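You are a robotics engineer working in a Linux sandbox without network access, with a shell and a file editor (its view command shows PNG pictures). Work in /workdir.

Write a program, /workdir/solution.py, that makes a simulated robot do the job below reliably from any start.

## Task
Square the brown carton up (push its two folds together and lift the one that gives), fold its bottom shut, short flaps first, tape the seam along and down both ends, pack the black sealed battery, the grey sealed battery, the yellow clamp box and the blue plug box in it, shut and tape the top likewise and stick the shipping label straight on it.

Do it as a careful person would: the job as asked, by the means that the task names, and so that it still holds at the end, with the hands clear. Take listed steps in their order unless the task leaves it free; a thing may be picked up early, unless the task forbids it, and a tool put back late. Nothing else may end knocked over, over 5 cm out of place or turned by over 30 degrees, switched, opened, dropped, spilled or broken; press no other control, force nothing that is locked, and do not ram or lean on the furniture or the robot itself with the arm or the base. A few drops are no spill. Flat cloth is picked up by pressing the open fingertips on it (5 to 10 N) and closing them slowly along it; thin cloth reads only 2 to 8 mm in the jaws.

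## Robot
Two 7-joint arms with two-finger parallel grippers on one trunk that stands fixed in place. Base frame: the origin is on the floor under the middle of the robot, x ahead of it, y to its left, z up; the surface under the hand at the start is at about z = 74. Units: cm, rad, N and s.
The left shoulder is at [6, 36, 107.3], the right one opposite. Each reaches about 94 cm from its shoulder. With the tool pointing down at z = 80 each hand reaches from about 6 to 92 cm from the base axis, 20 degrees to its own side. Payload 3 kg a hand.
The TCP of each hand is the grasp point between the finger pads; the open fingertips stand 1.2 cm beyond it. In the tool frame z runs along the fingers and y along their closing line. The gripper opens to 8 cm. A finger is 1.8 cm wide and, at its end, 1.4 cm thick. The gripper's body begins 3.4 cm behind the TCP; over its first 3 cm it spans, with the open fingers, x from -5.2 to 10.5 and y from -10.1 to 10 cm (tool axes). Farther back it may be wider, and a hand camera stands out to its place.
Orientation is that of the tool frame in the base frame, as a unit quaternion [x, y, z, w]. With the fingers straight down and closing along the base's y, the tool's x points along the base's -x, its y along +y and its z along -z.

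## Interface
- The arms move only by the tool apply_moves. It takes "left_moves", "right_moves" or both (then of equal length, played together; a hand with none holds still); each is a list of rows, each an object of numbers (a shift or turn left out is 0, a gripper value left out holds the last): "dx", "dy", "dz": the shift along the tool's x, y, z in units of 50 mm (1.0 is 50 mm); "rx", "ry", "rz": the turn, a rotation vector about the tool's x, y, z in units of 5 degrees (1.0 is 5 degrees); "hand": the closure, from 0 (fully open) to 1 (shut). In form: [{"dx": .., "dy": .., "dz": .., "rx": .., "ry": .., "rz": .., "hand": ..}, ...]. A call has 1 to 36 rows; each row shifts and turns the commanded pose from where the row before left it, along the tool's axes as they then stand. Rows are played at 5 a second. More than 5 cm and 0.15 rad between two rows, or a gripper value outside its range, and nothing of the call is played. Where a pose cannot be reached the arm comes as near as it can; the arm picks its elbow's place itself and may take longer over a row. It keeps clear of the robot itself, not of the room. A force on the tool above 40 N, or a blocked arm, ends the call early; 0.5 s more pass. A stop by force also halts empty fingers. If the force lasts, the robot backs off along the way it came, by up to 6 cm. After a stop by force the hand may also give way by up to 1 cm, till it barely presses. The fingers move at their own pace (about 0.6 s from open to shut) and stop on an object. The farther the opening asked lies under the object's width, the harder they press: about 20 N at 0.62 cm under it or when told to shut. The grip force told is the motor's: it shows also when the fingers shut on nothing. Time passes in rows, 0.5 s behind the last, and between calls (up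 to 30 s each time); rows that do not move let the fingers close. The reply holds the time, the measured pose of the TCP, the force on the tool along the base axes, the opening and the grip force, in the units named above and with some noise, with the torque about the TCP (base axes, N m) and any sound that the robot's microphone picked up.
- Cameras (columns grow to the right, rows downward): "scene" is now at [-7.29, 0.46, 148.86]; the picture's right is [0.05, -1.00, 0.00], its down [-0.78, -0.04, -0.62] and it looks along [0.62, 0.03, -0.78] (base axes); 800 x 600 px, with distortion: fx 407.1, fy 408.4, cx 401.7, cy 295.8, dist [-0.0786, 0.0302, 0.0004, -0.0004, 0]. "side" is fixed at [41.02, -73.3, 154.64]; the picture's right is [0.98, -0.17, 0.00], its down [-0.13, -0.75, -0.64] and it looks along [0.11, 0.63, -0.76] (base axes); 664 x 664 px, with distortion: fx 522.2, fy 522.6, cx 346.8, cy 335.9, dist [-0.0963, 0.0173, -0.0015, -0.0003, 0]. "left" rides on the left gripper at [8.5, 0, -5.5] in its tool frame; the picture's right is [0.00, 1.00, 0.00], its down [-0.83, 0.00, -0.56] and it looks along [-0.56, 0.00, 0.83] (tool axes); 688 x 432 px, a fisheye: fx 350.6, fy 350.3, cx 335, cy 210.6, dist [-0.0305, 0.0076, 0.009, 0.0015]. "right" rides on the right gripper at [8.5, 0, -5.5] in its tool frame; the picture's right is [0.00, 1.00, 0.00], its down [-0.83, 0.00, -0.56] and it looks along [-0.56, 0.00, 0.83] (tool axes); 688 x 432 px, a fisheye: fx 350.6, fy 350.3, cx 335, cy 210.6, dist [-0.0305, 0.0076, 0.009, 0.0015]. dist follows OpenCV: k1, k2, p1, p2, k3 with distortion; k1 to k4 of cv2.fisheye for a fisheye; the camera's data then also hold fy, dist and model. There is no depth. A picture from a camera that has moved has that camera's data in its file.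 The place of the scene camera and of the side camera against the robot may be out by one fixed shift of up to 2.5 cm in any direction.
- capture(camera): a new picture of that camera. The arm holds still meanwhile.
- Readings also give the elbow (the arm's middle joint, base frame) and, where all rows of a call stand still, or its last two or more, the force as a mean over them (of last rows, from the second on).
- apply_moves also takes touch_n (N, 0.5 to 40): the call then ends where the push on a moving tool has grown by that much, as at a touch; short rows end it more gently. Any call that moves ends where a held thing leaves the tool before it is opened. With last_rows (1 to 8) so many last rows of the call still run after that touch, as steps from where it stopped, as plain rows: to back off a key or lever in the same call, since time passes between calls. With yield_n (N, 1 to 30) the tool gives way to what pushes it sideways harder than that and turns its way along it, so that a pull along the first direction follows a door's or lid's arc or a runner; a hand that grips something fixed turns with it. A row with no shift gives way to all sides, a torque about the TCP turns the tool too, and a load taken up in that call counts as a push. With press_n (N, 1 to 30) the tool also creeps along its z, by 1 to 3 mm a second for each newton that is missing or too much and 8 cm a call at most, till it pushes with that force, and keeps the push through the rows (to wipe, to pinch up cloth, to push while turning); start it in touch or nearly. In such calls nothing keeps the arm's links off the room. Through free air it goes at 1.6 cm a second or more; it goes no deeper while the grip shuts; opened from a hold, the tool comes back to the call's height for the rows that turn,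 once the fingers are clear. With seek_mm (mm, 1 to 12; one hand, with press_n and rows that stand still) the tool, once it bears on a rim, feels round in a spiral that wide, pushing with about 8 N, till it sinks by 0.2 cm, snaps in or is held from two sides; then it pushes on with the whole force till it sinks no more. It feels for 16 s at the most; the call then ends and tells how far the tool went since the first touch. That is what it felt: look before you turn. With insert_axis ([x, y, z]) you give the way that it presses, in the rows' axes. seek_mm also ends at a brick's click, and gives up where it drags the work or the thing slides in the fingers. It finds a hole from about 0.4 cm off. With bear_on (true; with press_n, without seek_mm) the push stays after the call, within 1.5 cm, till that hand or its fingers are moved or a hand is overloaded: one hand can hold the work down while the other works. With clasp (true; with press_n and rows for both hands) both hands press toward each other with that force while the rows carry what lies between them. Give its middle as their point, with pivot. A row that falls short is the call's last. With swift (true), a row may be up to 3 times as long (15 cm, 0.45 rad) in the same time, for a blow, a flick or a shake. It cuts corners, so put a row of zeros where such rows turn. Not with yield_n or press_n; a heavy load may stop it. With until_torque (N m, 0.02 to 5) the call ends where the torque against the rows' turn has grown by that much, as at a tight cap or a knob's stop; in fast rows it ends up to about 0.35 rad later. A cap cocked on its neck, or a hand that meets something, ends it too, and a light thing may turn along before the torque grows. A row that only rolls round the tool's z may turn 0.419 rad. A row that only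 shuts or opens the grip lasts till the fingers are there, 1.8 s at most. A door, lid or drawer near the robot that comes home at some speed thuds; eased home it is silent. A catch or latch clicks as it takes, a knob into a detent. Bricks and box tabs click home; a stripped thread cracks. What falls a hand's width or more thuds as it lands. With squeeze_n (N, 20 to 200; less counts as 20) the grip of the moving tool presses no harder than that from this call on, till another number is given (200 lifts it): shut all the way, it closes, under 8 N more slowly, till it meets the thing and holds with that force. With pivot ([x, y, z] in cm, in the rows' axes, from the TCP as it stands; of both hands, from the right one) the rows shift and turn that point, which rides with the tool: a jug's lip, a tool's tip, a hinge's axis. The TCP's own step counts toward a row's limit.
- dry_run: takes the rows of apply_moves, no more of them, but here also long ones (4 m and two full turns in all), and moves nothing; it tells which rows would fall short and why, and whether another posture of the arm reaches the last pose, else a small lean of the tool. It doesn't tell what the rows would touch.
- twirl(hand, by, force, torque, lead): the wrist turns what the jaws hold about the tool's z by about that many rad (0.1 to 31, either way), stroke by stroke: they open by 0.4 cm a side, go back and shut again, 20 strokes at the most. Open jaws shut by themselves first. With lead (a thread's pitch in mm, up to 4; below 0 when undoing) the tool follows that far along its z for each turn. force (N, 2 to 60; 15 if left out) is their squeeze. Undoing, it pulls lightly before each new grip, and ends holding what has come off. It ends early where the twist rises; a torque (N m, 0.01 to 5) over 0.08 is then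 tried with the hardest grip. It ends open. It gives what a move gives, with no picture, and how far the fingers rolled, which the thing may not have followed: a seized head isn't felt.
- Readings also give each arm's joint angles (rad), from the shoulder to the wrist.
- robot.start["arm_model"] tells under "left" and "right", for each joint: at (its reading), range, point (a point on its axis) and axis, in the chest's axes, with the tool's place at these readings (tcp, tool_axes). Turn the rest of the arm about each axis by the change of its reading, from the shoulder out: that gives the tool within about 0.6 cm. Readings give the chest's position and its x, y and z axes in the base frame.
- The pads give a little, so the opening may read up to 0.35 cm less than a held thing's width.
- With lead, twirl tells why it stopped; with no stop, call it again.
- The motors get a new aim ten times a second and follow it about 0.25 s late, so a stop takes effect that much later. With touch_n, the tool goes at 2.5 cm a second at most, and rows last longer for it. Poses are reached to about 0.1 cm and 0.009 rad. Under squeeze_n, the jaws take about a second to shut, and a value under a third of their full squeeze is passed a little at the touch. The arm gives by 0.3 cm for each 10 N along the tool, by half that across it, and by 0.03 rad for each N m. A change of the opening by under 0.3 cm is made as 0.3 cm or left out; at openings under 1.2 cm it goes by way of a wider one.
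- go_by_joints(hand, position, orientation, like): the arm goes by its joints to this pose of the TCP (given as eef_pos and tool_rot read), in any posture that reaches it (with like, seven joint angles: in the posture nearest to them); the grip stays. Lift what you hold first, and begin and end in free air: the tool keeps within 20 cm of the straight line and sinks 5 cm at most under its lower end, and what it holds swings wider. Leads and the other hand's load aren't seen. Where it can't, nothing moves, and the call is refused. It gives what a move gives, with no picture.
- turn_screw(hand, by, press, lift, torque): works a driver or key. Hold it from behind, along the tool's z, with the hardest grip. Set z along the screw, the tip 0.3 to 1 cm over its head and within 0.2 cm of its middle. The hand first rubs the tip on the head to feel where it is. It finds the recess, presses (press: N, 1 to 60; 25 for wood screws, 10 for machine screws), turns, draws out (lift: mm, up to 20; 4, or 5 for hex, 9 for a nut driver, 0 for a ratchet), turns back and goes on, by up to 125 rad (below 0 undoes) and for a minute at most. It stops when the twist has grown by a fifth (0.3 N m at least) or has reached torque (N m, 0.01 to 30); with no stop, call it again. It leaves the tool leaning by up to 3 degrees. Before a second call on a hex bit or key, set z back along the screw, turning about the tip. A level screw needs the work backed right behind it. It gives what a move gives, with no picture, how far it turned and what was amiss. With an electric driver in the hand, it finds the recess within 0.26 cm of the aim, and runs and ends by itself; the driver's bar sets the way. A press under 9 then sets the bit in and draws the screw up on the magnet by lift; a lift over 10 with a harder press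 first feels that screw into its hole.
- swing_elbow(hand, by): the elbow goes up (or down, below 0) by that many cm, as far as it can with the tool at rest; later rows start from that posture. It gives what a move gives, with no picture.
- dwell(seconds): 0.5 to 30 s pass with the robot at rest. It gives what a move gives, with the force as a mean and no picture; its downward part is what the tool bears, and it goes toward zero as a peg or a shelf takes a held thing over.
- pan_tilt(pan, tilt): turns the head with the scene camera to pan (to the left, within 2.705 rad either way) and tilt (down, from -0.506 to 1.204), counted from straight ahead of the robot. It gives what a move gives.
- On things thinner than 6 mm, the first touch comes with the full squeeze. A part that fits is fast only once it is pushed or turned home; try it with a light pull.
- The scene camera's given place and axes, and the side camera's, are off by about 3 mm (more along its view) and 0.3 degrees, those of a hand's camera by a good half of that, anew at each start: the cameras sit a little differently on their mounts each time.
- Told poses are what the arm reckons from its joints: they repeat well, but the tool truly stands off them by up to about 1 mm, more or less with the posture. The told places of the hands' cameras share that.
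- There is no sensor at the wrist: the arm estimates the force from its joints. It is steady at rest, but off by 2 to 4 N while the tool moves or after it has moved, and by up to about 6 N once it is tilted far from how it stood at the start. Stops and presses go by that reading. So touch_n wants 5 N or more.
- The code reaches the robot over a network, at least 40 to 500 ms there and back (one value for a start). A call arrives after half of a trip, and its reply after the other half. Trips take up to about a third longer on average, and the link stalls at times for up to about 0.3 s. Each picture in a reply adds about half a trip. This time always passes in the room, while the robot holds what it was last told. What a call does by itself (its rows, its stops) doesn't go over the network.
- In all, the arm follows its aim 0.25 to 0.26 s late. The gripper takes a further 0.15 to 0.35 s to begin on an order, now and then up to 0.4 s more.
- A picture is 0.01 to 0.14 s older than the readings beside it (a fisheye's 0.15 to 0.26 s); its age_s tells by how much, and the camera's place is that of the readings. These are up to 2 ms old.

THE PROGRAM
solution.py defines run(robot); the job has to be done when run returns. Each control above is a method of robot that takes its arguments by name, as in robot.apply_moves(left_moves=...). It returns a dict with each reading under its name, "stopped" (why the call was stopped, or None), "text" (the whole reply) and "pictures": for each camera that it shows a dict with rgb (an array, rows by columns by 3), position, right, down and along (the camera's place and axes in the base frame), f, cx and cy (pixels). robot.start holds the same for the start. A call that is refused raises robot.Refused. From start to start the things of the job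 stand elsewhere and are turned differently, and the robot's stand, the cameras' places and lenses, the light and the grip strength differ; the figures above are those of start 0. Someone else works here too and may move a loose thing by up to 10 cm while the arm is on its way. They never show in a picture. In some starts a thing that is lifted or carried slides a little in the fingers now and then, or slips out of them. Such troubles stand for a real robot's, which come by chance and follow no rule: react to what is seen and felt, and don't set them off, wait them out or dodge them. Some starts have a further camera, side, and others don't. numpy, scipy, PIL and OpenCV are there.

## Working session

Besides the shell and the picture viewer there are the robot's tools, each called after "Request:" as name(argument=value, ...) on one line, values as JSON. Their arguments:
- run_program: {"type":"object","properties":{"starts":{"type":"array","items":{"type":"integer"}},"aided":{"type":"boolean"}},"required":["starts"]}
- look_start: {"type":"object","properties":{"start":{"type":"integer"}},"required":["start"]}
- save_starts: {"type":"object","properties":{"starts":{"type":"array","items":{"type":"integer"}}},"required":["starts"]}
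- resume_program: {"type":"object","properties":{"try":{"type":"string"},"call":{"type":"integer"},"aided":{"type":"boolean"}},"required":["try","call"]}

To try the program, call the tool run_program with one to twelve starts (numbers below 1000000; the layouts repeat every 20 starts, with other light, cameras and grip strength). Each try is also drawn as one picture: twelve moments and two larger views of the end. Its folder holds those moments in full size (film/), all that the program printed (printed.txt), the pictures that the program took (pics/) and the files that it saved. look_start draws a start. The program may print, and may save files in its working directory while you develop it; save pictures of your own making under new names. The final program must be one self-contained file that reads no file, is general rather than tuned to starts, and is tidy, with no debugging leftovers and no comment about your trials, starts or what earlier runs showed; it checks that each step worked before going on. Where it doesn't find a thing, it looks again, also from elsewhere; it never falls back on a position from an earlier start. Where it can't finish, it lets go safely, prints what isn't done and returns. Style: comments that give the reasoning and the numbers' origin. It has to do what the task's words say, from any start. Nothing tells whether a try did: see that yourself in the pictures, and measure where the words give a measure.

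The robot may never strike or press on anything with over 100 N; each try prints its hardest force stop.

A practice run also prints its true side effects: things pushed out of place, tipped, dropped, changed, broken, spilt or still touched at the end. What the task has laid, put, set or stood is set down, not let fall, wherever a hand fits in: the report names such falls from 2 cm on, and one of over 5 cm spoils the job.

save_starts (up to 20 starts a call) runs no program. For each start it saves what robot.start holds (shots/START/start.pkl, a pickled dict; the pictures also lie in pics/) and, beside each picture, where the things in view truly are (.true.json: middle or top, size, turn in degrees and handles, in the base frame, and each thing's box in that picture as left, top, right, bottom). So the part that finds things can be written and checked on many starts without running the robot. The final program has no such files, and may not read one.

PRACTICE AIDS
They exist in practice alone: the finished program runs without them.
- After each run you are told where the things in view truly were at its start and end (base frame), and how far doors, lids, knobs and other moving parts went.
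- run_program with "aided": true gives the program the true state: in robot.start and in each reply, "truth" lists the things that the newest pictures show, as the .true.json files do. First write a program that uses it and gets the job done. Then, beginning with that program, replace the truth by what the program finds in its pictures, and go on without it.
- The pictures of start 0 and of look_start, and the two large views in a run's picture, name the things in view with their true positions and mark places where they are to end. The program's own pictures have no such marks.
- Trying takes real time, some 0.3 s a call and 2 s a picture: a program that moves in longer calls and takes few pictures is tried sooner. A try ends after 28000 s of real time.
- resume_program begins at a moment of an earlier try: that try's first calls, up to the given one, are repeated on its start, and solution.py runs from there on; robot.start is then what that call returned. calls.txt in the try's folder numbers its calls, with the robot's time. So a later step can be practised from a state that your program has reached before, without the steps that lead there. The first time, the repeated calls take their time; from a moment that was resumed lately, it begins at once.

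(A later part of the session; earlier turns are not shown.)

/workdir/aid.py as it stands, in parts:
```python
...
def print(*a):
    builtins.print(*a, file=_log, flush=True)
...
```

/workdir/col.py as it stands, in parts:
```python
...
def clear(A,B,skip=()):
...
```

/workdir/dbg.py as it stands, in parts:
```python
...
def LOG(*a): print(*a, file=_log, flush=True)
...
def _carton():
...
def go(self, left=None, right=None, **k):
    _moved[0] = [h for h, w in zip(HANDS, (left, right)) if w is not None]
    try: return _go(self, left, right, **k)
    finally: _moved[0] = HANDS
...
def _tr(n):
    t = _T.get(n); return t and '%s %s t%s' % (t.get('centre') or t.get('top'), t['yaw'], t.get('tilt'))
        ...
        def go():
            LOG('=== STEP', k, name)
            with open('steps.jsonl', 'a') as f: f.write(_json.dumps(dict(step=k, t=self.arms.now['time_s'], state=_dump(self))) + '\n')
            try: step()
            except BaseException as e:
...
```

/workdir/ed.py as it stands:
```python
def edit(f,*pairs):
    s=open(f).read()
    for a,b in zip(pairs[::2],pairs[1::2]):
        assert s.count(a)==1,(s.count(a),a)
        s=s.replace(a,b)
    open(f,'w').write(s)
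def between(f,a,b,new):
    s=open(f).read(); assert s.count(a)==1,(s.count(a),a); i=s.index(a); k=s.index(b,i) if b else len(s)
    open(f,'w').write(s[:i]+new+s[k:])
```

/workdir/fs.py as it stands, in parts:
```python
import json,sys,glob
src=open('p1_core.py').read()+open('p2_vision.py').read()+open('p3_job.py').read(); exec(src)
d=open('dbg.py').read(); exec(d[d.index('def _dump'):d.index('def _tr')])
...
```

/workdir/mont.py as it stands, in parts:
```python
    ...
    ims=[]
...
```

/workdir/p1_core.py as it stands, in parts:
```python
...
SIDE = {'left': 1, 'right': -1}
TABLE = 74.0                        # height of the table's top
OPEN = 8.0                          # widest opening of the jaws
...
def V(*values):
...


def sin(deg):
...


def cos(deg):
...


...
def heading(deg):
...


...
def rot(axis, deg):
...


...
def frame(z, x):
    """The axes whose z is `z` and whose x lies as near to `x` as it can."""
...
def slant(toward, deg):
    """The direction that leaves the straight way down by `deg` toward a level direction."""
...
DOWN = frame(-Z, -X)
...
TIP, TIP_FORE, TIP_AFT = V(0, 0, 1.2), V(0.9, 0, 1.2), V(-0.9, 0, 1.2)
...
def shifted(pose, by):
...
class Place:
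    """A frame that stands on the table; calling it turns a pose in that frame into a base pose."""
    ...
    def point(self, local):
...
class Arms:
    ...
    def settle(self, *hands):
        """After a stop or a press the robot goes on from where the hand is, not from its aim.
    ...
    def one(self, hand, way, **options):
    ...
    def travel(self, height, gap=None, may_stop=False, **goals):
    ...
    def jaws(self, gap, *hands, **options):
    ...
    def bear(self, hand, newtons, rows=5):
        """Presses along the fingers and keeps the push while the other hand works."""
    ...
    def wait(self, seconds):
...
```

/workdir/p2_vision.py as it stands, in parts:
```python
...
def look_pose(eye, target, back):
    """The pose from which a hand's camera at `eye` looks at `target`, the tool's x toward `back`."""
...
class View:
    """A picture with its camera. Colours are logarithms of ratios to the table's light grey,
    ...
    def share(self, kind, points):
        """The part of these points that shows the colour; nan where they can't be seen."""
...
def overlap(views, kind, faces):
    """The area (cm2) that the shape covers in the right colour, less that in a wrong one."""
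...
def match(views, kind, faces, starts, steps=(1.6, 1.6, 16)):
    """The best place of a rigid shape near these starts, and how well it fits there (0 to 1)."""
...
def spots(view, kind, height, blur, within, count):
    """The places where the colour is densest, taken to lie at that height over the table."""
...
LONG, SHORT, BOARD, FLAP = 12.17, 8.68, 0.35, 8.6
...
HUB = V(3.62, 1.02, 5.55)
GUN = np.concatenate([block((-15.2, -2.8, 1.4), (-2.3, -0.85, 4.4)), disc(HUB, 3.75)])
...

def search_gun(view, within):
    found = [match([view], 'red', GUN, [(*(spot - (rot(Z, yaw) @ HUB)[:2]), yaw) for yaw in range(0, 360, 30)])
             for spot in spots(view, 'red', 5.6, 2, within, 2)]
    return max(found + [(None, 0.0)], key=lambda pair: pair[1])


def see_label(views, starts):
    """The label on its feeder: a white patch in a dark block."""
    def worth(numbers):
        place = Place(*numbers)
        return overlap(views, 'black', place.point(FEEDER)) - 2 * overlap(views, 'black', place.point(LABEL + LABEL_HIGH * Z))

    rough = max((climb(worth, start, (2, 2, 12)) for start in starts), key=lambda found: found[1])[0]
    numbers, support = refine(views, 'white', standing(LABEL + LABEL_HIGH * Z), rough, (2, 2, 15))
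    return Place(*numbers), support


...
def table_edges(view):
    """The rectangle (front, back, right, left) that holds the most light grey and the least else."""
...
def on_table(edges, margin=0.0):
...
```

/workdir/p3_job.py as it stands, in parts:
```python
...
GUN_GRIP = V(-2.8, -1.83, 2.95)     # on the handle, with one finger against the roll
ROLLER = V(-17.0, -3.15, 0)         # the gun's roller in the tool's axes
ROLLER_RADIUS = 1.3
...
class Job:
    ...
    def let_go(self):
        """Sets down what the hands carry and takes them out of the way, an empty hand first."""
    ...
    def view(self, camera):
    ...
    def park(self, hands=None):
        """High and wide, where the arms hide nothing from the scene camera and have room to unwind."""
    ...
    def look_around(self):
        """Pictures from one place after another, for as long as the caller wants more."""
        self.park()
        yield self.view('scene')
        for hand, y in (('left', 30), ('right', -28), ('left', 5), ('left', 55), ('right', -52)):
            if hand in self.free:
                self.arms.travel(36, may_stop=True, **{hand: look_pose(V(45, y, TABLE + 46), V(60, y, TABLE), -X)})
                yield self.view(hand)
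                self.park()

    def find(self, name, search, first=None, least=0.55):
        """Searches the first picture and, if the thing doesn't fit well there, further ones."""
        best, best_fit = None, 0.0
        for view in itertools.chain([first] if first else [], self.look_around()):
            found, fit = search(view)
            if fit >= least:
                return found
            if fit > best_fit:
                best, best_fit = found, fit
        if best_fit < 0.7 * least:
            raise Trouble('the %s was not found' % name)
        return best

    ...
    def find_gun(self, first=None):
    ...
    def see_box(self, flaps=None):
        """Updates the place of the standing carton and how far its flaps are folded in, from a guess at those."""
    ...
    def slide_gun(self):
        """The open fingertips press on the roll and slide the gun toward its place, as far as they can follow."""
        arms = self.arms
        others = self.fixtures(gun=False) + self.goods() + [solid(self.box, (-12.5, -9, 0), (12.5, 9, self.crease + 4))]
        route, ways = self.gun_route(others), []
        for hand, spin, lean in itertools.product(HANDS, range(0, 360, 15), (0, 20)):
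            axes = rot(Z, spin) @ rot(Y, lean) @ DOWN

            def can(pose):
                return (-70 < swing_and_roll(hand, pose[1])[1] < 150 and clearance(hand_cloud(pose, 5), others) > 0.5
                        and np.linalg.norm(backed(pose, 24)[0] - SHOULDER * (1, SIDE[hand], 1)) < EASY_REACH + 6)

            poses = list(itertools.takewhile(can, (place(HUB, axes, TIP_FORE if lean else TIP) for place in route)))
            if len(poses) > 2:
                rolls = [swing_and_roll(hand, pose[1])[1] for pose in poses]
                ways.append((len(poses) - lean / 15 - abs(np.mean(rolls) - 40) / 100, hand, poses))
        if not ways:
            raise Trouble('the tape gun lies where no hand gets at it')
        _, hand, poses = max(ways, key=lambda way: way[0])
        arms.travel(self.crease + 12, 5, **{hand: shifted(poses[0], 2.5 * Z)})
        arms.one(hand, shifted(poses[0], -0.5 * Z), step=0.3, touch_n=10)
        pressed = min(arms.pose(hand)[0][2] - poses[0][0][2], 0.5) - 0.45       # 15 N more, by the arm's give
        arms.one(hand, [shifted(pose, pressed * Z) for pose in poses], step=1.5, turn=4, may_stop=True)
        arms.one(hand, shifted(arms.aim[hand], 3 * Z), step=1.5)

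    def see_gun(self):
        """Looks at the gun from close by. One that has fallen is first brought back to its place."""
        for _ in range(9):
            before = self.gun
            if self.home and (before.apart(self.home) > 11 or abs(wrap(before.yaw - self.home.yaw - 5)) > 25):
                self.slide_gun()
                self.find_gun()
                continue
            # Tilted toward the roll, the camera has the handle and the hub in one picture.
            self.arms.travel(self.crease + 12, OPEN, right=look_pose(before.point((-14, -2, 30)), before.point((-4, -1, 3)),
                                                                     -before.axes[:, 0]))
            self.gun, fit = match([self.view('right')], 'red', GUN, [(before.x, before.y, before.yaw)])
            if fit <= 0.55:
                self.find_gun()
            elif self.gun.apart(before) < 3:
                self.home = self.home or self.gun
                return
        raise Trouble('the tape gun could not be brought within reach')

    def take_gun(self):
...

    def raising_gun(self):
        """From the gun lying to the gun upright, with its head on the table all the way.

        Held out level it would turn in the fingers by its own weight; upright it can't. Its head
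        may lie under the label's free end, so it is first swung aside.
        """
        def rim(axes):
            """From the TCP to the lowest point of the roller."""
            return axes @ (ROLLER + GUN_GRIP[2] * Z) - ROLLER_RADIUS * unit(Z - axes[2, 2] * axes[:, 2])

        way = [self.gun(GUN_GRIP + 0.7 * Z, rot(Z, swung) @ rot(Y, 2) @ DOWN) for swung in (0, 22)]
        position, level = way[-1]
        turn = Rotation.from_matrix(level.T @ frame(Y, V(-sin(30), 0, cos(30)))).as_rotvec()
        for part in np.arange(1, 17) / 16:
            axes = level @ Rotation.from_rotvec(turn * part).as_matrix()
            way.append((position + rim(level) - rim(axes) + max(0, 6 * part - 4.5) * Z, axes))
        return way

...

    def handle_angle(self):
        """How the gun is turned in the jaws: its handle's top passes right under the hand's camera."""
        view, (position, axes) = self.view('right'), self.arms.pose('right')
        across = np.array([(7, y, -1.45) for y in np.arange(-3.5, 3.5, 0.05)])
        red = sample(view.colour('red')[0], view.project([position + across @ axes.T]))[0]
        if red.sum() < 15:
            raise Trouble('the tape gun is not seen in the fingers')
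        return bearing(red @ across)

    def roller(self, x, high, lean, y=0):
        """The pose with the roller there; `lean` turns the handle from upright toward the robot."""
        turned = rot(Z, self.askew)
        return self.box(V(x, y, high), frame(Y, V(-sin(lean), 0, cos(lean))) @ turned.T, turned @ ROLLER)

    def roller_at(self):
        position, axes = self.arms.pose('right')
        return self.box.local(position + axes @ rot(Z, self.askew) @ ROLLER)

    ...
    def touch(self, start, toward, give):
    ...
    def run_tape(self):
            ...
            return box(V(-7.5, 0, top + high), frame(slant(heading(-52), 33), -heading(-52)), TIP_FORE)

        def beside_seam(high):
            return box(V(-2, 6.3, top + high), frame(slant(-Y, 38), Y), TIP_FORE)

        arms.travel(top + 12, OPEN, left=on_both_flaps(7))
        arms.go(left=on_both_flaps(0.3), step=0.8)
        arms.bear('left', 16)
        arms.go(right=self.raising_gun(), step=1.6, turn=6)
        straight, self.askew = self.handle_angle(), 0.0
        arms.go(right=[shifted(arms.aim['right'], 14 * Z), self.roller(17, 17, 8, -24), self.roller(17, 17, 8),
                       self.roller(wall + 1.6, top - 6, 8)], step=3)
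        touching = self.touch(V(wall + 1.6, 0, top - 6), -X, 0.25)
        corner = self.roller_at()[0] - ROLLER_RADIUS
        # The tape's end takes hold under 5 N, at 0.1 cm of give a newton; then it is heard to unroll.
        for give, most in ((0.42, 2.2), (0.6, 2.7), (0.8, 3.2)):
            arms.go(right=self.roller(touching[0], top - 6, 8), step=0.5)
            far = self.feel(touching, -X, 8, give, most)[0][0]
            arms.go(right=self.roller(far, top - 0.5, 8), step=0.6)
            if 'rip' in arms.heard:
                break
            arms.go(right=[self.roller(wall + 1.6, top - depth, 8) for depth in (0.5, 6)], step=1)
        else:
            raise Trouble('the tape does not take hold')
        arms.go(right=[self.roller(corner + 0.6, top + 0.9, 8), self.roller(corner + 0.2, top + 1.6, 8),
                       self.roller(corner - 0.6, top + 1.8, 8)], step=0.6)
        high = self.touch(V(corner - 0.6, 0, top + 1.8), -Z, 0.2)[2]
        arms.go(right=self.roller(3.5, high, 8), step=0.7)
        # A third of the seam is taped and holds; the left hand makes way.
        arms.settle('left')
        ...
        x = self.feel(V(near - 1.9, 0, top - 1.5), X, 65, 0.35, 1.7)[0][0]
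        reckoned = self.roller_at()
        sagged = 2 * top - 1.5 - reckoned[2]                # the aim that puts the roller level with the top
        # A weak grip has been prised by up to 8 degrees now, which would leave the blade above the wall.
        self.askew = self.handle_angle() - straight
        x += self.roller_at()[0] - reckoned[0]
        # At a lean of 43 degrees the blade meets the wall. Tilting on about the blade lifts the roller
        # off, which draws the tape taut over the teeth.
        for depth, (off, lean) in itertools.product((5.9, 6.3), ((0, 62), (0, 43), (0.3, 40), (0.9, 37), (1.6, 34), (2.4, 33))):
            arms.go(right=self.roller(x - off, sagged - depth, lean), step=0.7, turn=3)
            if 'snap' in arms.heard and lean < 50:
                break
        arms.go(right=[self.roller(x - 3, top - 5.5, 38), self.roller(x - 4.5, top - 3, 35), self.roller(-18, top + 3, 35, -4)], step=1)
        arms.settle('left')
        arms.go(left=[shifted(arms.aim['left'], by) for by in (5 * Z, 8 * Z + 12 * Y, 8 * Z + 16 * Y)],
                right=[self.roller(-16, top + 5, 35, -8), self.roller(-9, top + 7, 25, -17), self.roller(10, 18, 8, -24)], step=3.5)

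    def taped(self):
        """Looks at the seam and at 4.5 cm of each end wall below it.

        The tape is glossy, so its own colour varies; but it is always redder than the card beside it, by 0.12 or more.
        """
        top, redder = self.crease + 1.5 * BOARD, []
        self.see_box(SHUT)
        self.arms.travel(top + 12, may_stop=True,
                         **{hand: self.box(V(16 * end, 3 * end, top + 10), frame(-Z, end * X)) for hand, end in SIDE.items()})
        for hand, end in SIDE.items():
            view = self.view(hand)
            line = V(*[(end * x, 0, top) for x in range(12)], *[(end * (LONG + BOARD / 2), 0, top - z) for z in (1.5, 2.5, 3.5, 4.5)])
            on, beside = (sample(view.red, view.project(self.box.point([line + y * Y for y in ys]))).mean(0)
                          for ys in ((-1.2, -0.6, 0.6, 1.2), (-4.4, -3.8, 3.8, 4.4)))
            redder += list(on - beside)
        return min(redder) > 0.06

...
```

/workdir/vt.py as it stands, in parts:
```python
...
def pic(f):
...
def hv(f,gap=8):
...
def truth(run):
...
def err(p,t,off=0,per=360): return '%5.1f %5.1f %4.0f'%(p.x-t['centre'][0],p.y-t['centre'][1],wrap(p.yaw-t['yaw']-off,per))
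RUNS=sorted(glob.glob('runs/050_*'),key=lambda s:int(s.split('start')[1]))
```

View /workdir/v/a.png

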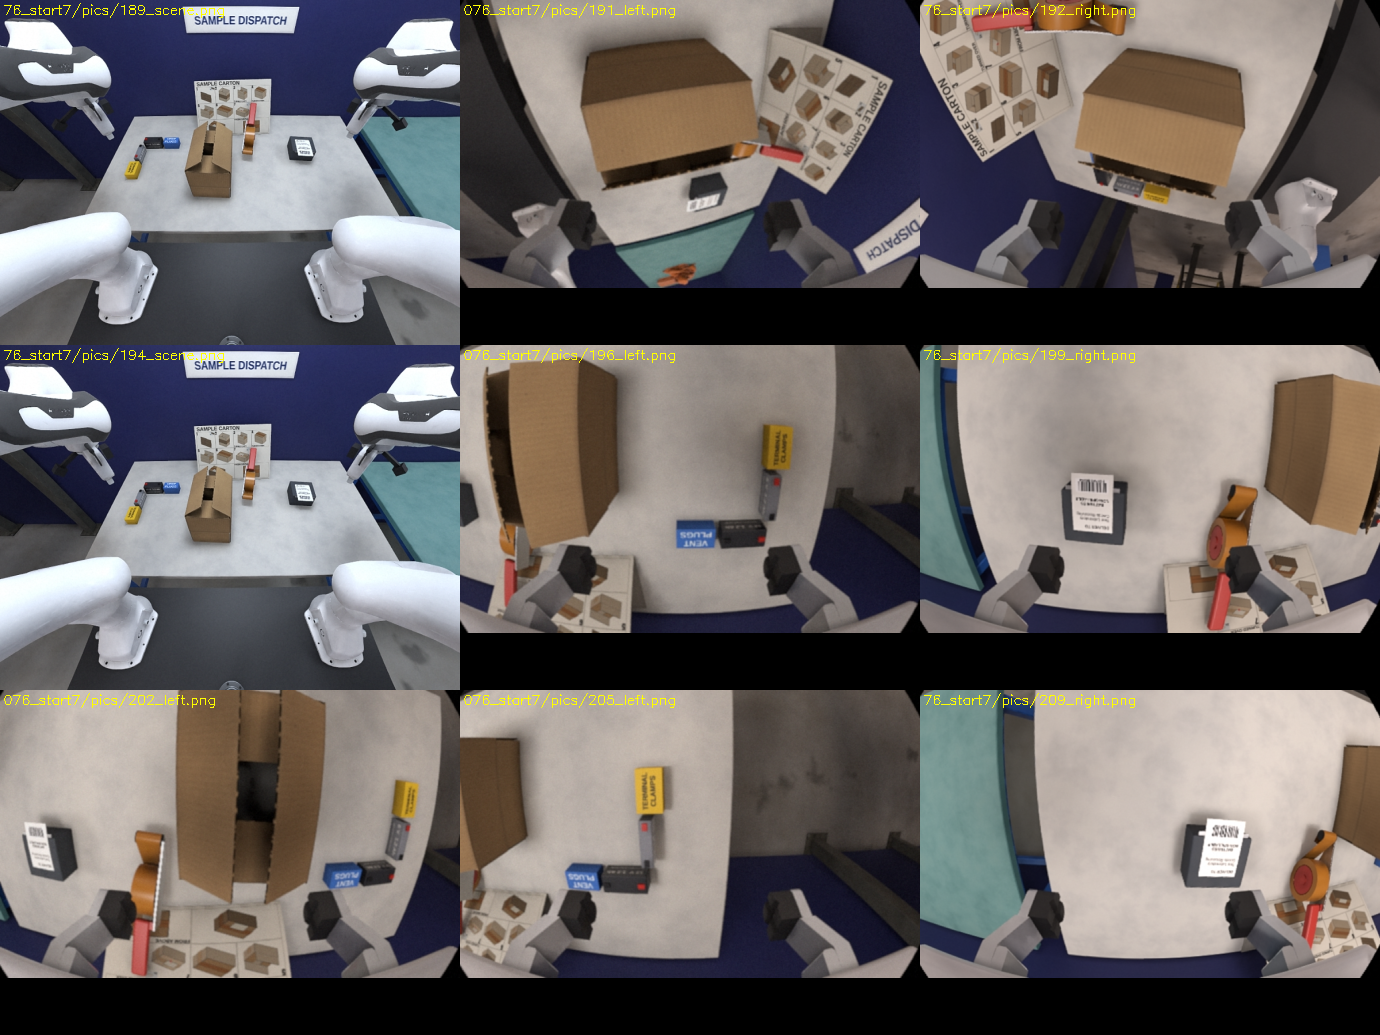

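```bash
cd /workdir && cat > /tmp/e.py <<'EOF'
from ed import *
f='p3_job.py'
between(f,'    def raising_gun(self):','    def handle_angle','''    def lifting_gun(self):
        """The gun's head may lie under the label's free end, so it is swung aside before it is lifted."""
        swung = rot(Z, 22) @ rot(Y, 2) @ DOWN
        return [self.gun(GUN_GRIP + 0.7 * Z, rot(Y, 2) @ DOWN), self.gun(GUN_GRIP + 0.7 * Z, swung), self.gun(GUN_GRIP + 10 * Z, swung)]

    def return_gun(self):
        arms, (_, y, high) = self.arms, self.roller_at()
        self.gun = self.home
        over = shifted(arms.aim['right'], max(0, self.crease + 5 - high) * Z)
        way = [over, shifted(over, -(y + 24) * Y)] if y > -12 else []
        arms.go(right=way + [self.roller(-2, 12, 50, -28, 60), self.lifting_gun()[-1]], step=3.5)
        arms.go(right=self.lifting_gun()[::-1], step=1.6, turn=6)
        arms.go(right=self.gun(GUN_GRIP, DOWN), step=0.3, touch_n=10)
        arms.jaws(3.6, 'right')
        self.put_back.pop('right', None)
        arms.go(right=[self.gun(GUN_GRIP + by, DOWN) for by in (-1.2 * X, -1.2 * X + 12 * Z)], step=2.5)

''')
between(f,'    def roller(self','    def roller_at','''    def roller(self, x, high, lean, y=0, tip=0):
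        """The pose with the roller there; `lean` turns the handle from upright toward the robot, `tip` to the left.

        The gun is carried low and tipped: should it slip, it then falls flat on the side that it lay on.
        """
        turned = rot(Z, self.askew)
        return self.box(V(x, y, high), rot(X, -tip) @ frame(Y, V(-sin(lean), 0, cos(lean))) @ turned.T, turned @ ROLLER)

''')
edit(f,'''        arms.go(right=self.raising_gun(), step=1.6, turn=6)
        straight, self.askew = self.handle_angle(), 0.0
        arms.go(right=[shifted(arms.aim['right'], 14 * Z), self.roller(17, 17, 8, -24), self.roller(17, 17, 8),
                       self.roller(wall + 1.6, top - 6, 8)], step=3)
        touching = self.touch(V(wall + 1.6, 0, top - 6), -X, 0.25)
''','''        straight, self.askew, low = self.handle_angle(), 0.0, top - 6.5
        arms.go(right=self.lifting_gun(), step=1.6, turn=6)
        arms.go(right=[self.roller(15, 12, 40, -32, 55), self.roller(17, 12, 8, -18, 40), self.roller(17, 12, 8, -5, 30),
                       self.roller(wall + 1.6, low, 8)], step=3)
        touching = self.touch(V(wall + 1.6, 0, low), -X, 0.25)
''',
'self.roller(touching[0], top - 6, 8)','self.roller(touching[0], low, 8)',
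'[self.roller(wall + 1.6, top - depth, 8) for depth in (0.5, 6)]','[self.roller(wall + 1.6, high, 8) for high in (top - 0.5, low)]',
'(5.9, 6.3)','(7.0, 7.3)')
between(f,'        arms.go(right=[self.roller(x - 3, top - 5.5, 38)','    def taped','''        arms.go(right=[self.roller(x - 3, top - 6.5, 38), self.roller(x - 3.5, top - 5.5, 35, -5, 10)], step=1)
        arms.settle('left')
        arms.go(left=[shifted(arms.aim['left'], by) for by in (5 * Z, 8 * Z + 12 * Y)],
                right=[self.roller(-16, top - 4, 35, -15, 35), self.roller(-9, 12, 42, -23, 50)], step=3)

''')
EOF
PYTHONPATH=. python3 /tmp/e.py
cat > x1.py <<'EOF'
DROPS = [('far', 1), ('near', 1), ('far', 2), ('near', 2), ('far', 3), ('near', 3),('near',4), ('far', 4)]
def experiment(j,a):
    top=j.crease+1.5*BOARD; wall=LONG+BOARD/2+ROLLER_RADIUS
    j.home=None
    for kind,t in DROPS:
        j.park(); j.take_gun()
        a.go(right=j.lifting_gun(), step=1.6, turn=6)
        j.askew=0
        if kind=='far':
            w=[j.roller(15, 12, 40, -32, 55), j.roller(17, 12, 8, -18, 40), j.roller(17, 12, 8, -5, 30), j.roller(wall + 1.6, top-6.5, 8)]
        else:
            w=[j.roller(-2, 12, 50, -28, 60), j.roller(-9, 12, 42, -23, 50), j.roller(-16, top - 4, 35, -15, 35),j.roller(-17, top - 5.5, 35, -5, 10)]
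        a.go(right=w[:t],step=3)
        LOG('DROP',kind,t,np.round(j.roller_at(),1))
        a.jaws(4,'right'); a.wait(1.5); LOG('LANDED',_tr('red tape gun'),_carton())
        j.put_back.clear(); j.let_go()
        j.see_box((50,50,89,89)); j.find_gun()
        j.see_gun()
EOF
./mk x=x1.py 075_start7 4
```

```text
try 075_start7 call 131
```

Request:
resume_program(try="075_start7", call=131, aided=true)

```text
start 7: the program crashed; ended at 586 s after 105 calls; force stops 2, the hardest at 40 N; side effects: pk carton back top is still touched; pk gun is still touched; picture: runs/077_start7/film.png
truly, at the start (base frame, cm): brown carton middle [36.7, 10.8, 74.2], turned -91.0 degrees; black sealed battery middle [37.2, 28.5, 76.9], turned 174.0 degrees; brown carton inside top [32.2, 10.8, 82.8], turned -91.0 degrees; grey sealed battery middle [62.3, 24.0, 76.9], turned 141.0 degrees; yellow clamp box middle [60.2, -8.7, 76.0], turned 127.0 degrees; blue plug box middle [49.2, 41.7, 76.2], turned -10.0 degrees; shipping label middle [61.0, -37.5, 81.5], turned -94.0 degrees; brown carton back top flap middle [45.8, -6.3, 75.2], turned to 0.0 degrees (shut 90.0, open 0.0); brown carton right top flap middle [45.4, -9.9, 74.5], turned to -0.0 degrees (shut 90.0, open 0.0); brown carton back wall middle [36.5, -6.2, 75.2], turned to 178.0 degrees (shut 90.0, open 0.0); brown carton right wall middle [36.4, -9.7, 74.5], turned to 2.0 degrees (shut 90.0, open 0.0); brown carton front top flap middle [46.1, 10.6, 74.2], turned to 0.0 degrees (shut 90.0, open 0.0); brown carton left top flap middle [45.7, 14.2, 74.9], turned to 0.0 degrees (shut 90.0, open 0.0); brown carton back bottom flap middle [27.1, -6.1, 75.2], turned to 0.0 degrees (shut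 90.0, open 0.0); brown carton right bottom flap middle [27.4, -9.6, 74.5], turned to -0.0 degrees (shut 90.0, open 0.0); brown carton left wall middle [36.8, 14.3, 74.9], turned to 2.0 degrees (shut 90.0, open 0.0)
truly, at the end (base frame, cm): brown carton middle [27.9, 18.7, 87.6], turned 161.0 degrees; black sealed battery middle [70.1, 42.8, 76.9], turned 90.0 degrees; brown carton inside top [25.1, 10.5, 92.1], turned 161.0 degrees; grey sealed battery middle [61.2, 48.1, 76.9], turned 180.0 degrees; yellow clamp box middle [51.2, 48.9, 76.0], turned -180.0 degrees; blue plug box middle [70.1, 32.8, 76.2], turned -90.0 degrees; shipping label middle [61.0, -37.5, 81.5], turned -94.0 degrees; red tape gun middle [34.4, -28.2, 76.9], turned -12.0 degrees; label feeder middle [63.6, -37.7, 77.7], turned -94.0 degrees; brown carton front bottom flap middle [26.8, 15.5, 95.4], turned to 51.9 degrees (shut 90.0, open 0.0); brown carton back top flap middle [22.2, 2.4, 78.3], turned to 0.7 degrees (shut 90.0, open 0.0); brown carton left top flap middle [36.5, 6.5, 78.7], turned to 1.5 degrees (shut 90.0, open 0.0); brown carton back wall middle [22.2, 2.3, 87.6], turned to 90.1 degrees (shut 90.0, open 0.0); brown carton left wall middle [36.6, 6.5, 87.6], turned to 89.9 degrees (shut 90.0, open 0.0); brown carton left bottom flap middle [32.5, 7.9, 92.5], turned to 87.5 degrees (shut 90.0, open 0.0); brown carton back bottom flap middle [23.3, 5.5, 95.5], turned to 50.5 degrees (shut 90.0, open 0.0)
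truly, parts that move: brown carton back top flap turns from 90 (shut) to 0 (open) degrees: 0 at the start, 0 to 0.9 on the way, 0.7 at the end; brown carton right top flap turns from 90 (shut) to 0 (open) degrees: -0 at the start, -0 to -0 on the way, -0 at the end; brown carton back wall turns from 90 (shut) to 0 (open) degrees: 178 at the start, 90.1 to 178 on the way, 90.1 at the end; brown carton right wall turns from 90 (shut) to 0 (open) degrees: 2 at the start, 2 to 89.3 on the way, 89.3 at the end; brown carton front top flap turns from 90 (shut) to 0 (open) degrees: 0 at the start, 0 to 1.3 on the way, 1.3 at the end; brown carton left top flap turns from 90 (shut) to 0 (open) degrees: 0 at the start, 0 to 1.5 on the way, 1.5 at the end; brown carton back bottom flap turns from 90 (shut) to 0 (open) degrees: 0 at the start, 0 to 51.1 on the way, 50.5 at the end; brown carton right bottom flap turns from 90 (shut) to 0 (open) degrees: -0 at the start, -0 to 88.6 on the way, 87.9 at the end
Traceback (most recent call last):
  File "solution.py", line 2003, in run
    j=Job(robot); _job[0]=j; vars(j).update(_load(RESUME["state"])); experiment(j,j.arms)
                                                                     ~~~~~~~~~~^^^^^^^^^^
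  File "solution.py", line 2000, in experiment
    j.see_gun()
    ~~~~~~~~~^^
  File "solution.py", line 1503, in see_gun
    self.slide_gun()
    ~~~~~~~~~~~~~~^^
  File "solution.py", line 1496, in slide_gun
    arms.one(hand, shifted(arms.aim[hand], 3 * Z), step=1.5)
    ~~~~~~~~^^^^^^^^^^^^^^^^^^^^^^^^^^^^^^^^^^^^^^^^^^^^^^^^
  File "solution.py", line 248, in one
    return self.go(**{hand: way}, **options)
           ~~~~~~~^^^^^^^^^^^^^^^^^^^^^^^^^^
  File "solution.py", line 1901, in go
    try: return _go(self, left, right, **k)
                ~~~^^^^^^^^^^^^^^^^^^^^^^^^
  File "solution.py", line 237, in go
    raise Trouble(stopped)
<run_path>.Trouble: stopped in row 1 (right hand): the force on the tool passed its limit at 40 N (the readings are from after the stop); the commanded pose is now the measured one
```

```bash
cd /workdir && ./lq 077 150 | grep -E "DROP|LANDED|find_gun|slide_gun|TROU|!!|take_gun \(|experiment"
```

```text
       > take_gun ((39.5, -45.6, 32.0 deg), '[40.2, -45.2, 76.9] 32.0 t0')
 365.7 experiment:1220 R[38.1,-48.6,87.0] F[1,-2,-5] g2.2/21N Gh[0.0,-0.1,0.1]/53/t2
 369.3 experiment:1226 R[57.5,-12.5,94.7] F[1,-3,-3] g2.2/22N Gh[-0.1,-0.1,0.0]/-44/t36 w=88
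DROP far 1 [ 14.9 -31.8  11.8]
 370.7 experiment:1228 R[57.5,-12.5,94.7] F[1,-1,2] g4.0 G[54.8,-16.0,77.0]/7/t1 w=88
 373.0 experiment:1228 R[57.5,-12.5,94.7] F[1,-1,2] g4.0 G[54.8,-16.0,76.9]/7/t0 w=88
LANDED [54.8, -16.0, 76.9] 7.0 t0 G[54.8,-16.0,76.9]/7/t0 w=88
       > find_gun ((54.7, -15.7, 367.4 deg), None)
 398.5 slide_gun:723 R[58.2,-14.1,83.3] F[-1,-1,1] g5.0 G[54.8,-16.0,76.9]/7/t0 w=88
 401.5 slide_gun:724 R[58.2,-14.3,80.6] F[-3,-3,9] g5.0
 408.5 slide_gun:726 R[39.0,-43.9,80.6] F[1,5,12] g5.0 G[37.4,-45.3,76.9]/35/t0 w=88
 409.7 slide_gun:727 R[38.9,-44.0,83.2] F[0,-0,-1] g5.0 G[37.4,-45.3,76.9]/34/t0 w=88
       > find_gun ((37.4, -45.3, 35.5 deg), '[37.4, -45.3, 76.9] 34.0 t0')
       > take_gun ((37.5, -45.4, 34.0 deg), '[38.3, -45.0, 76.9] 34.0 t0')
 434.6 experiment:1220 R[36.2,-48.5,86.9] F[-0,-0,-4] g2.2/22N Gh[-0.0,-0.1,0.0]/56/t2 w=88
 438.4 experiment:1226 R[38.5,-5.6,92.6] F[0,-3,-4] g2.2/22N Gh[-0.1,-0.1,-0.0]/-34/t31
DROP near 1 [ -2.  -28.   11.7]
 439.9 experiment:1228 R[38.6,-5.6,92.6] F[1,-2,0] g4.0 G[34.4,-7.5,76.9]/-18/t0
 442.1 experiment:1228 R[38.6,-5.6,92.6] F[1,-2,0] g4.0
LANDED [34.4, -7.5, 76.9] -18.0 t0 G[34.4,-7.5,76.9]/-18/t0
       > find_gun ((34.0, -7.4, 341.9 deg), None)
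 466.5 slide_gun:723 R[37.7,-7.5,83.3] F[0,-1,1] g5.0 G[34.4,-7.5,76.9]/-18/t0
 469.7 slide_gun:724 R[37.9,-7.5,80.6] F[-0,-2,1] g5.0 G[34.4,-7.5,76.9]/-18/t0  !! row 11 (right hand): TOUCH
 471.1 slide_gun:726 R[37.8,-7.6,80.7] F[1,-1,0] g5.0 G[34.5,-7.4,76.9]/-18/t0  !! row 3 (right hand): the force on the tool passed its limit at 40 N 
 472.2 slide_gun:727 R[37.9,-7.6,83.6] F[-0,-1,-0] g5.0 G[34.5,-7.4,76.9]/-18/t0
       > find_gun ((34.1, -7.3, 342.1 deg), None)
 482.2 slide_gun:723 R[37.8,-7.4,83.2] F[-0,-1,1] g5.0 G[34.5,-7.4,76.9]/-18/t0
 485.2 slide_gun:724 R[38.0,-7.5,80.6] F[-1,-1,3] g5.0 G[34.5,-7.4,76.9]/-18/t0  !! row 10 (right hand): TOUCH
 493.2 slide_gun:726 R[39.0,-42.8,80.6] F[2,8,20] g5.0 G[35.6,-44.1,76.9]/29/t0 w=88
 494.2 slide_gun:726 R[39.0,-43.9,80.6] F[-0,4,20] g5.0 G[35.5,-45.2,76.9]/29/t0 w=88
 495.4 slide_gun:727 R[38.9,-44.1,83.2] F[-1,-1,-1] g5.0 G[35.5,-45.3,76.9]/29/t0 w=88
       > find_gun ((35.4, -45.2, 30.0 deg), '[35.5, -45.3, 76.9] 29.0 t0')
       > take_gun ((35.6, -45.4, 28.5 deg), '[36.4, -45.1, 76.9] 29.0 t0')
 523.5 experiment:1220 R[34.0,-48.4,86.9] F[-1,-0,-5] g2.2/22N Gh[-0.0,-0.1,0.0]/51/t2 w=88
 529.4 experiment:1226 R[68.9,5.1,99.3] F[2,-1,-2] g2.2/21N Gh[-0.1,-0.1,-0.0]/-75/t50 w=88
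DROP far 2 [ 17.1 -17.9  12. ]
 531.6 experiment:1228 R[68.9,5.1,99.2] F[2,-1,2] g4.0 G[61.9,8.9,76.9]/-87/t0 w=89 thud
 533.9 experiment:1228 R[68.9,5.1,99.2] F[2,-1,2] g4.0
LANDED [61.9, 8.9, 76.9] -87.0 t0 G[61.9,8.9,76.9]/-87/t0 w=89
       > find_gun ((66.6, 5.9, 179.9 deg), None)
 570.7 slide_gun:723 R[63.9,4.0,82.8] F[-0,-1,0] g5.0 G[61.9,8.9,76.9]/-87/t0 w=89
 573.4 slide_gun:724 R[63.8,4.1,80.9] F[0,-1,1] g5.0 G[62.0,8.9,76.9]/-87/t0 w=89  !! row 10 (right hand): TOUCH
 581.4 slide_gun:726 R[45.2,-19.0,80.9] F[3,3,12] g5.0 G[41.7,-16.1,76.9]/-52/t0 w=89
 585.2 slide_gun:726 R[38.6,-28.1,80.9] F[2,4,24] g4.9 G[34.5,-28.2,76.9]/-12/t0 w=89
 586.2 slide_gun:727 R[38.5,-28.2,80.9] F[0,0,1] g5.0 G[34.4,-28.2,76.9]/-12/t0 w=89  !! row 1 (right hand): the force on the tool passed its limit at
```

```bash
cd /workdir && ./lq 077 150 | awk '/DROP far 2/{f=1} f' | grep -v "park\|let_go" | head -24; python3 mont.py v/a.png 3 460 $(ls runs/077_start7/pics/*.png | sort -V | tail -5) runs/077_start7/film/$(ls runs/077_start7/film | sort -V | tail -1)
```

```text
DROP far 2 [ 17.1 -17.9  12. ]
 531.6 experiment:1228 R[68.9,5.1,99.2] F[2,-1,2] g4.0 G[61.9,8.9,76.9]/-87/t0 w=89 thud
 533.9 experiment:1228 R[68.9,5.1,99.2] F[2,-1,2] g4.0
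LANDED [61.9, 8.9, 76.9] -87.0 t0 G[61.9,8.9,76.9]/-87/t0 w=89
 551.3 watch:131 L[44.0,28.9,114.2] F[0,3,-0] g8.0 R[44.0,-6.2,114.4] F[1,-2,0] g8.0
 551.3 watch:133 PIC ['left']
 551.3 watch:133 PIC ['right']
       > refine [44.2 13.5 -6.3 -1.1 53.1 50.6 89.  89. ] fit 0.83
       > see_box ((44.2, 13.5, -6.3 deg), array([53., 51., 89., 89.]), 'w=89')
 555.6 look_aroun:138 PIC ['scene']
 558.8 look_aroun:141 L[51.6,29.9,112.3] F[-2,2,-1] g8.0
 558.8 look_aroun:142 PIC ['left']
 564.7 look_aroun:141 R[51.6,-28.0,112.3] F[-0,-1,1] g8.0
 564.7 look_aroun:142 PIC ['right']
       > find_gun ((66.6, 5.9, 179.9 deg), None)
 570.7 slide_gun:723 R[63.9,4.0,82.8] F[-0,-1,0] g5.0 G[61.9,8.9,76.9]/-87/t0 w=89
 573.4 slide_gun:724 R[63.8,4.1,80.9] F[0,-1,1] g5.0 G[62.0,8.9,76.9]/-87/t0 w=89  !! row 10 (right hand): TOUCH
 581.4 slide_gun:726 R[45.2,-19.0,80.9] F[3,3,12] g5.0 G[41.7,-16.1,76.9]/-52/t0 w=89
 585.2 slide_gun:726 R[38.6,-28.1,80.9] F[2,4,24] g4.9 G[34.5,-28.2,76.9]/-12/t0 w=89
 586.2 slide_gun:727 R[38.5,-28.2,80.9] F[0,0,1] g5.0 G[34.4,-28.2,76.9]/-12/t0 w=89  !! row 1 (right hand): the force on the tool passed its limit at
```

View /workdir/v/a.png

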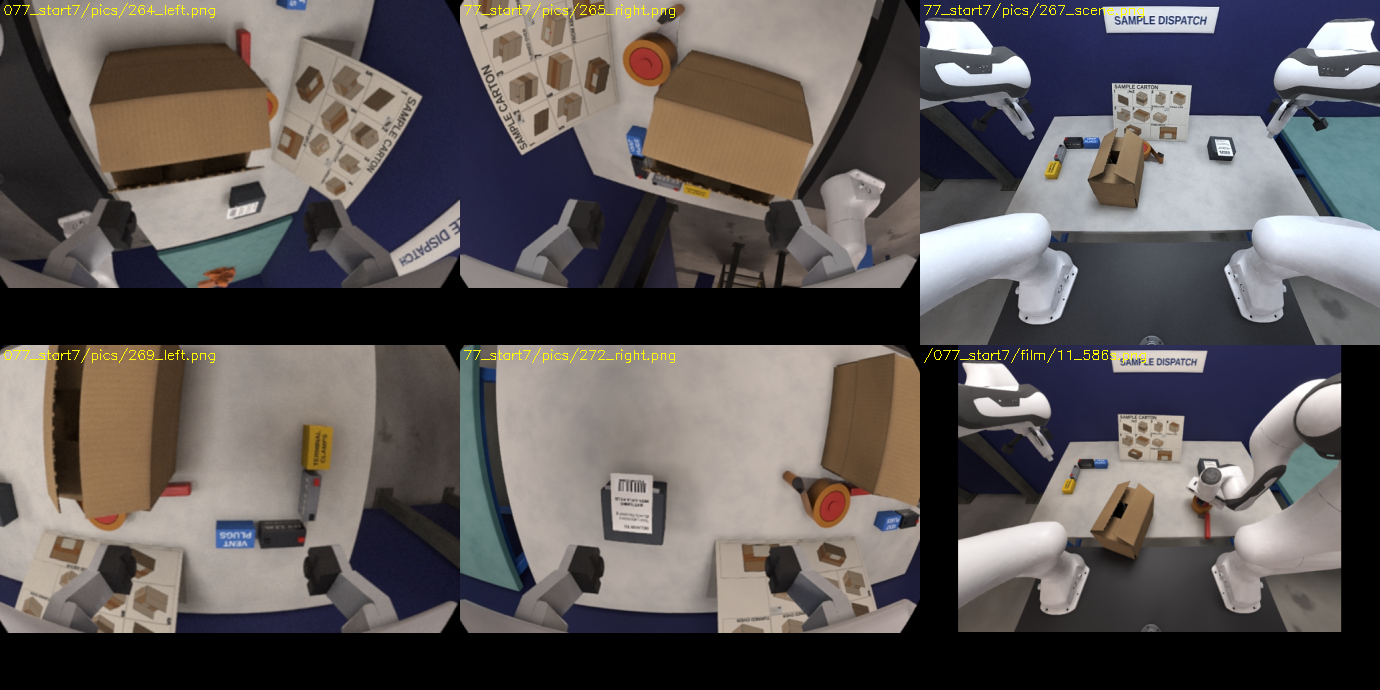

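```bash
cd /workdir && cat > /tmp/e.py <<'EOF'
from ed import *
between('p2_vision.py','def search_gun(','def see_label(','''def see_gun_at(view, starts):
    """The round hub fits whichever way the gun is turned, so the fit counts only as far as the handle shows."""
    place, fit = match([view], 'red', GUN, starts)
    return place, fit * np.nan_to_num(view.share('red', place.point([(x, -1.83, 4) for x in np.arange(-14.5, -3, 0.5)])))


def search_gun(view, within):
    found = []
    for spot in spots(view, 'red', HUB[2], 2, within, 2):
        starts = [(*(spot - (rot(Z, yaw) @ HUB)[:2]), yaw) for yaw in range(-180, 180, 6)]
        starts.sort(key=lambda start: -overlap([view], 'red', Place(*start).point(GUN)))
        found.append(see_gun_at(view, starts[:4]))
    return max(found + [(None, 0.0)], key=lambda pair: pair[1])


''')
f='p3_job.py'
between(f,"        for hand, y in (('left', 30)","    def find(self",'''        ahead = [(hand, look_pose(V(45, y, TABLE + 46), V(60, y, TABLE), -X))
                 for hand, y in (('left', 30), ('right', -28), ('left', 5), ('left', 55), ('right', -52))]
        behind = [(hand, look_pose(V(67, 5 + 17 * side, TABLE + 44), V(67, 5, TABLE), side * Y)) for hand, side in SIDE.items()]
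        for hand, pose in (behind if self.box else []) + ahead:
            if hand in self.free:
                self.arms.travel(34, may_stop=True, **{hand: pose})
                yield self.view(hand)
                self.park()

''')
edit(f,"match([self.view('right')], 'red', GUN, [(before.x, before.y, before.yaw)])","see_gun_at(self.view('right'), [(before.x, before.y, before.yaw)])")
between(f,"        arms.one(hand, shifted(poses[0], -0.5 * Z)","    def see_gun(self)",'''        arms.one(hand, shifted(poses[0], -0.5 * Z), step=0.3, touch_n=8)
        touch = arms.aim[hand][0] - poses[0][0]
        arms.one(hand, [shifted(pose, touch) for pose in poses[:1] * 5 + poses], step=1.5, turn=4, press_n=14, may_stop=True)
        arms.one(hand, shifted(arms.aim[hand], 3 * Z), step=1.5)

''')
EOF
PYTHONPATH=. python3 /tmp/e.py; cat fs.py | head -30; cat vt.py | head -50
```

```text
import json,sys,glob
src=open('p1_core.py').read()+open('p2_vision.py').read()+open('p3_job.py').read(); exec(src)
d=open('dbg.py').read(); exec(d[d.index('def _dump'):d.index('def _tr')])
def job(run,step=1):
    j=Job.__new__(Job); st=[r for r in map(json.loads,open(glob.glob('runs/'+run+'*')[0]+'/steps.jsonl')) if r['step']==step][0]
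    vars(j).update(_load(st['state'])); return j
def plan(j,busy=None,spots=()):
    im=np.zeros(PLAN.shape[:2]+(3,),np.uint8); im[on_table(j.edges)]=200
    if busy is not None: im[busy]=(im[busy]*.6+(0,40,80)).astype(np.uint8)
    for t in j.fixtures(): im[footprint(corners([t]))]=(0,0,255)
    for t in j.goods(): im[footprint(corners([t]))]=(255,0,0)
    im[footprint(j.flat.point(FLAT))]=(60,110,160)
    for s in spots: im[int((s.x-10)*2),int((s.y+100)*2)]=(0,160,0)
    return cv2.resize(im[::-1,::-1][30:,40:-40],None,fx=2,fy=2,interpolation=cv2.INTER_NEAREST)
if __name__=='__main__':
    ims=[]
    for s in (0,1,2,3,4,6):
        j=job('064_start%d'%s); j.choose_station(); r=j.drag_route(); b=j.kept_free(r)
        print(s,np.round(j.edges),j.flat,j.station,j.start)
        ims.append(plan(j,b,j.free_spots('blue plug box',b)))
    cv2.imwrite('v/a.png',np.vstack([np.hstack(ims[k:k+2]) for k in (0,2,4)]))
exec(open('p1_core.py').read()+open('p2_vision.py').read())
import json,glob,time,sys
def pic(f):
    d=json.load(open(f[:-4]+'.json')); d['rgb']=cv2.imread(f)[...,::-1].copy(); return d
def hv(f,gap=8):
    d=pic(f); A=np.array([d['right'],d['down'],d['along']]).T@np.array([[0,1,0],[-.8268,0,-.5625],[-.5625,0,.8268]]); return View(d,hand=(A,gap))
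def truth(run):
    o={}
    for k,v in json.load(open(run+'/truth.json')).items():
        for t in v or []: o[t['name']]=t
    return o
def draw(view,shapes,k=1):
    im=np.clip(view.rgb*170,0,255).astype(np.uint8)[...,::-1].copy(); im[view.seen<.99]//=2
    if k!=1: im=cv2.resize(im,None,fx=k,fy=k,interpolation=cv2.INTER_CUBIC)
    for f in shapes:
        *w,n=outline(view,f,2.5)
        for u in view.project(on_edges(f,*w)): cv2.circle(im,tuple(np.round((u+.5)*k-.5).astype(int).tolist()),0,(0,255,0),-1)
    return im
def err(p,t,off=0,per=360): return '%5.1f %5.1f %4.0f'%(p.x-t['centre'][0],p.y-t['centre'][1],wrap(p.yaw-t['yaw']-off,per))
RUNS=sorted(glob.glob('runs/050_*'),key=lambda s:int(s.split('start')[1]))
```

```bash
cd /workdir && cat > t11.py <<'EOF'
exec(open('vt.py').read())
for r in RUNS:
    f=sorted(glob.glob(r+'/pics/*scene.png'))[1]; v=View(pic(f)); T=truth(r); t=time.time()
    p,fit=search_gun(v,on_table(table_edges(v))); print(r[-7:],err(p,T['red tape gun']),'fit %.2f %.1fs'%(fit,time.time()-t),T['red tape gun']['yaw'], end=' | ' if RUNS.index(r)%2==0 else '\n')
for f in ('267_scene','269_left','272_right'):
    f='runs/077_start7/pics/%s.png'%f; v=View(pic(f)) if 'scene' in f else hv(f); print(search_gun(v,on_table((22,100,-70,70))))
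EOF
python3 t11.py
```

```text
_start0  -0.3  -1.2    0 fit 0.93 0.3s 31.0 | _start1  -1.3   0.5    1 fit 0.81 0.2s 34.0
_start2  -1.4  -0.1    0 fit 0.82 0.2s 33.0 | _start3   2.1  -1.6    0 fit 0.85 0.3s 35.0
_start4   0.2  -1.5    0 fit 0.91 0.3s 34.0 | _start6  -1.7  -0.7    0 fit 0.91 0.2s 35.0
_start7  -0.6  -0.3   -0 fit 0.84 0.3s 33.0 | _start8   0.7   0.5    1 fit 0.88 0.3s 12.0
_start9  -0.2  -0.8    0 fit 0.95 0.3s 33.0 | start10  -0.8   0.0    0 fit 0.89 0.3s 32.0
start12   1.0   1.2    0 fit 0.84 0.3s 36.0 | start14   1.7   0.5    1 fit 0.86 0.4s 43.0
((66.2, 6.4, -179.9 deg), np.float64(0.0))
((64.0, 19.9, 130.7 deg), np.float64(0.0))
((60.4, 10.1, 136.5 deg), np.float64(0.1584623463422801))
```

```bash
cd /workdir && cat > x1.py <<'EOF'
DROPS = [('far', 2), ('near', 2), ('far', 3), ('near', 3),('near',4), ('far', 4)]
def experiment(j,a):
    top=j.crease+1.5*BOARD; wall=LONG+BOARD/2+ROLLER_RADIUS
    j.home=None
    for kind,t in DROPS:
        j.park(); j.take_gun()
        def on(high): return j.box(V(-7.5 if kind=='far' else 2, 0, top + high), frame(slant(heading(-52), 33), -heading(-52)), TIP_FORE)
        a.travel(top + 12, OPEN, left=on(7)); a.go(left=on(0.3), step=0.8); a.bear('left', 16)
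        a.go(right=j.lifting_gun(), step=1.6, turn=6)
        j.askew=0
        if kind=='far':
            w=[j.roller(15, 12, 40, -32, 55), j.roller(17, 12, 8, -18, 40), j.roller(17, 12, 8, -5, 30), j.roller(wall + 1.6, top-6.5, 8)]
        else:
            w=[j.roller(-2, 12, 50, -28, 60), j.roller(-9, 12, 42, -23, 50), j.roller(-16, top - 4, 35, -15, 35),j.roller(-17, top - 5.5, 35, -5, 10)]
        a.go(right=w[:t],step=3)
        LOG('DROP',kind,t,np.round(j.roller_at(),1))
        a.jaws(4,'right'); a.wait(1.5); LOG('LANDED',_tr('red tape gun'),_carton())
        j.put_back.clear(); j.let_go()
        j.see_box((50,50,89,89)); j.find_gun()
        j.see_gun()
EOF
./mk x=x1.py 075_start7 4
```

```text
try 075_start7 call 131
```

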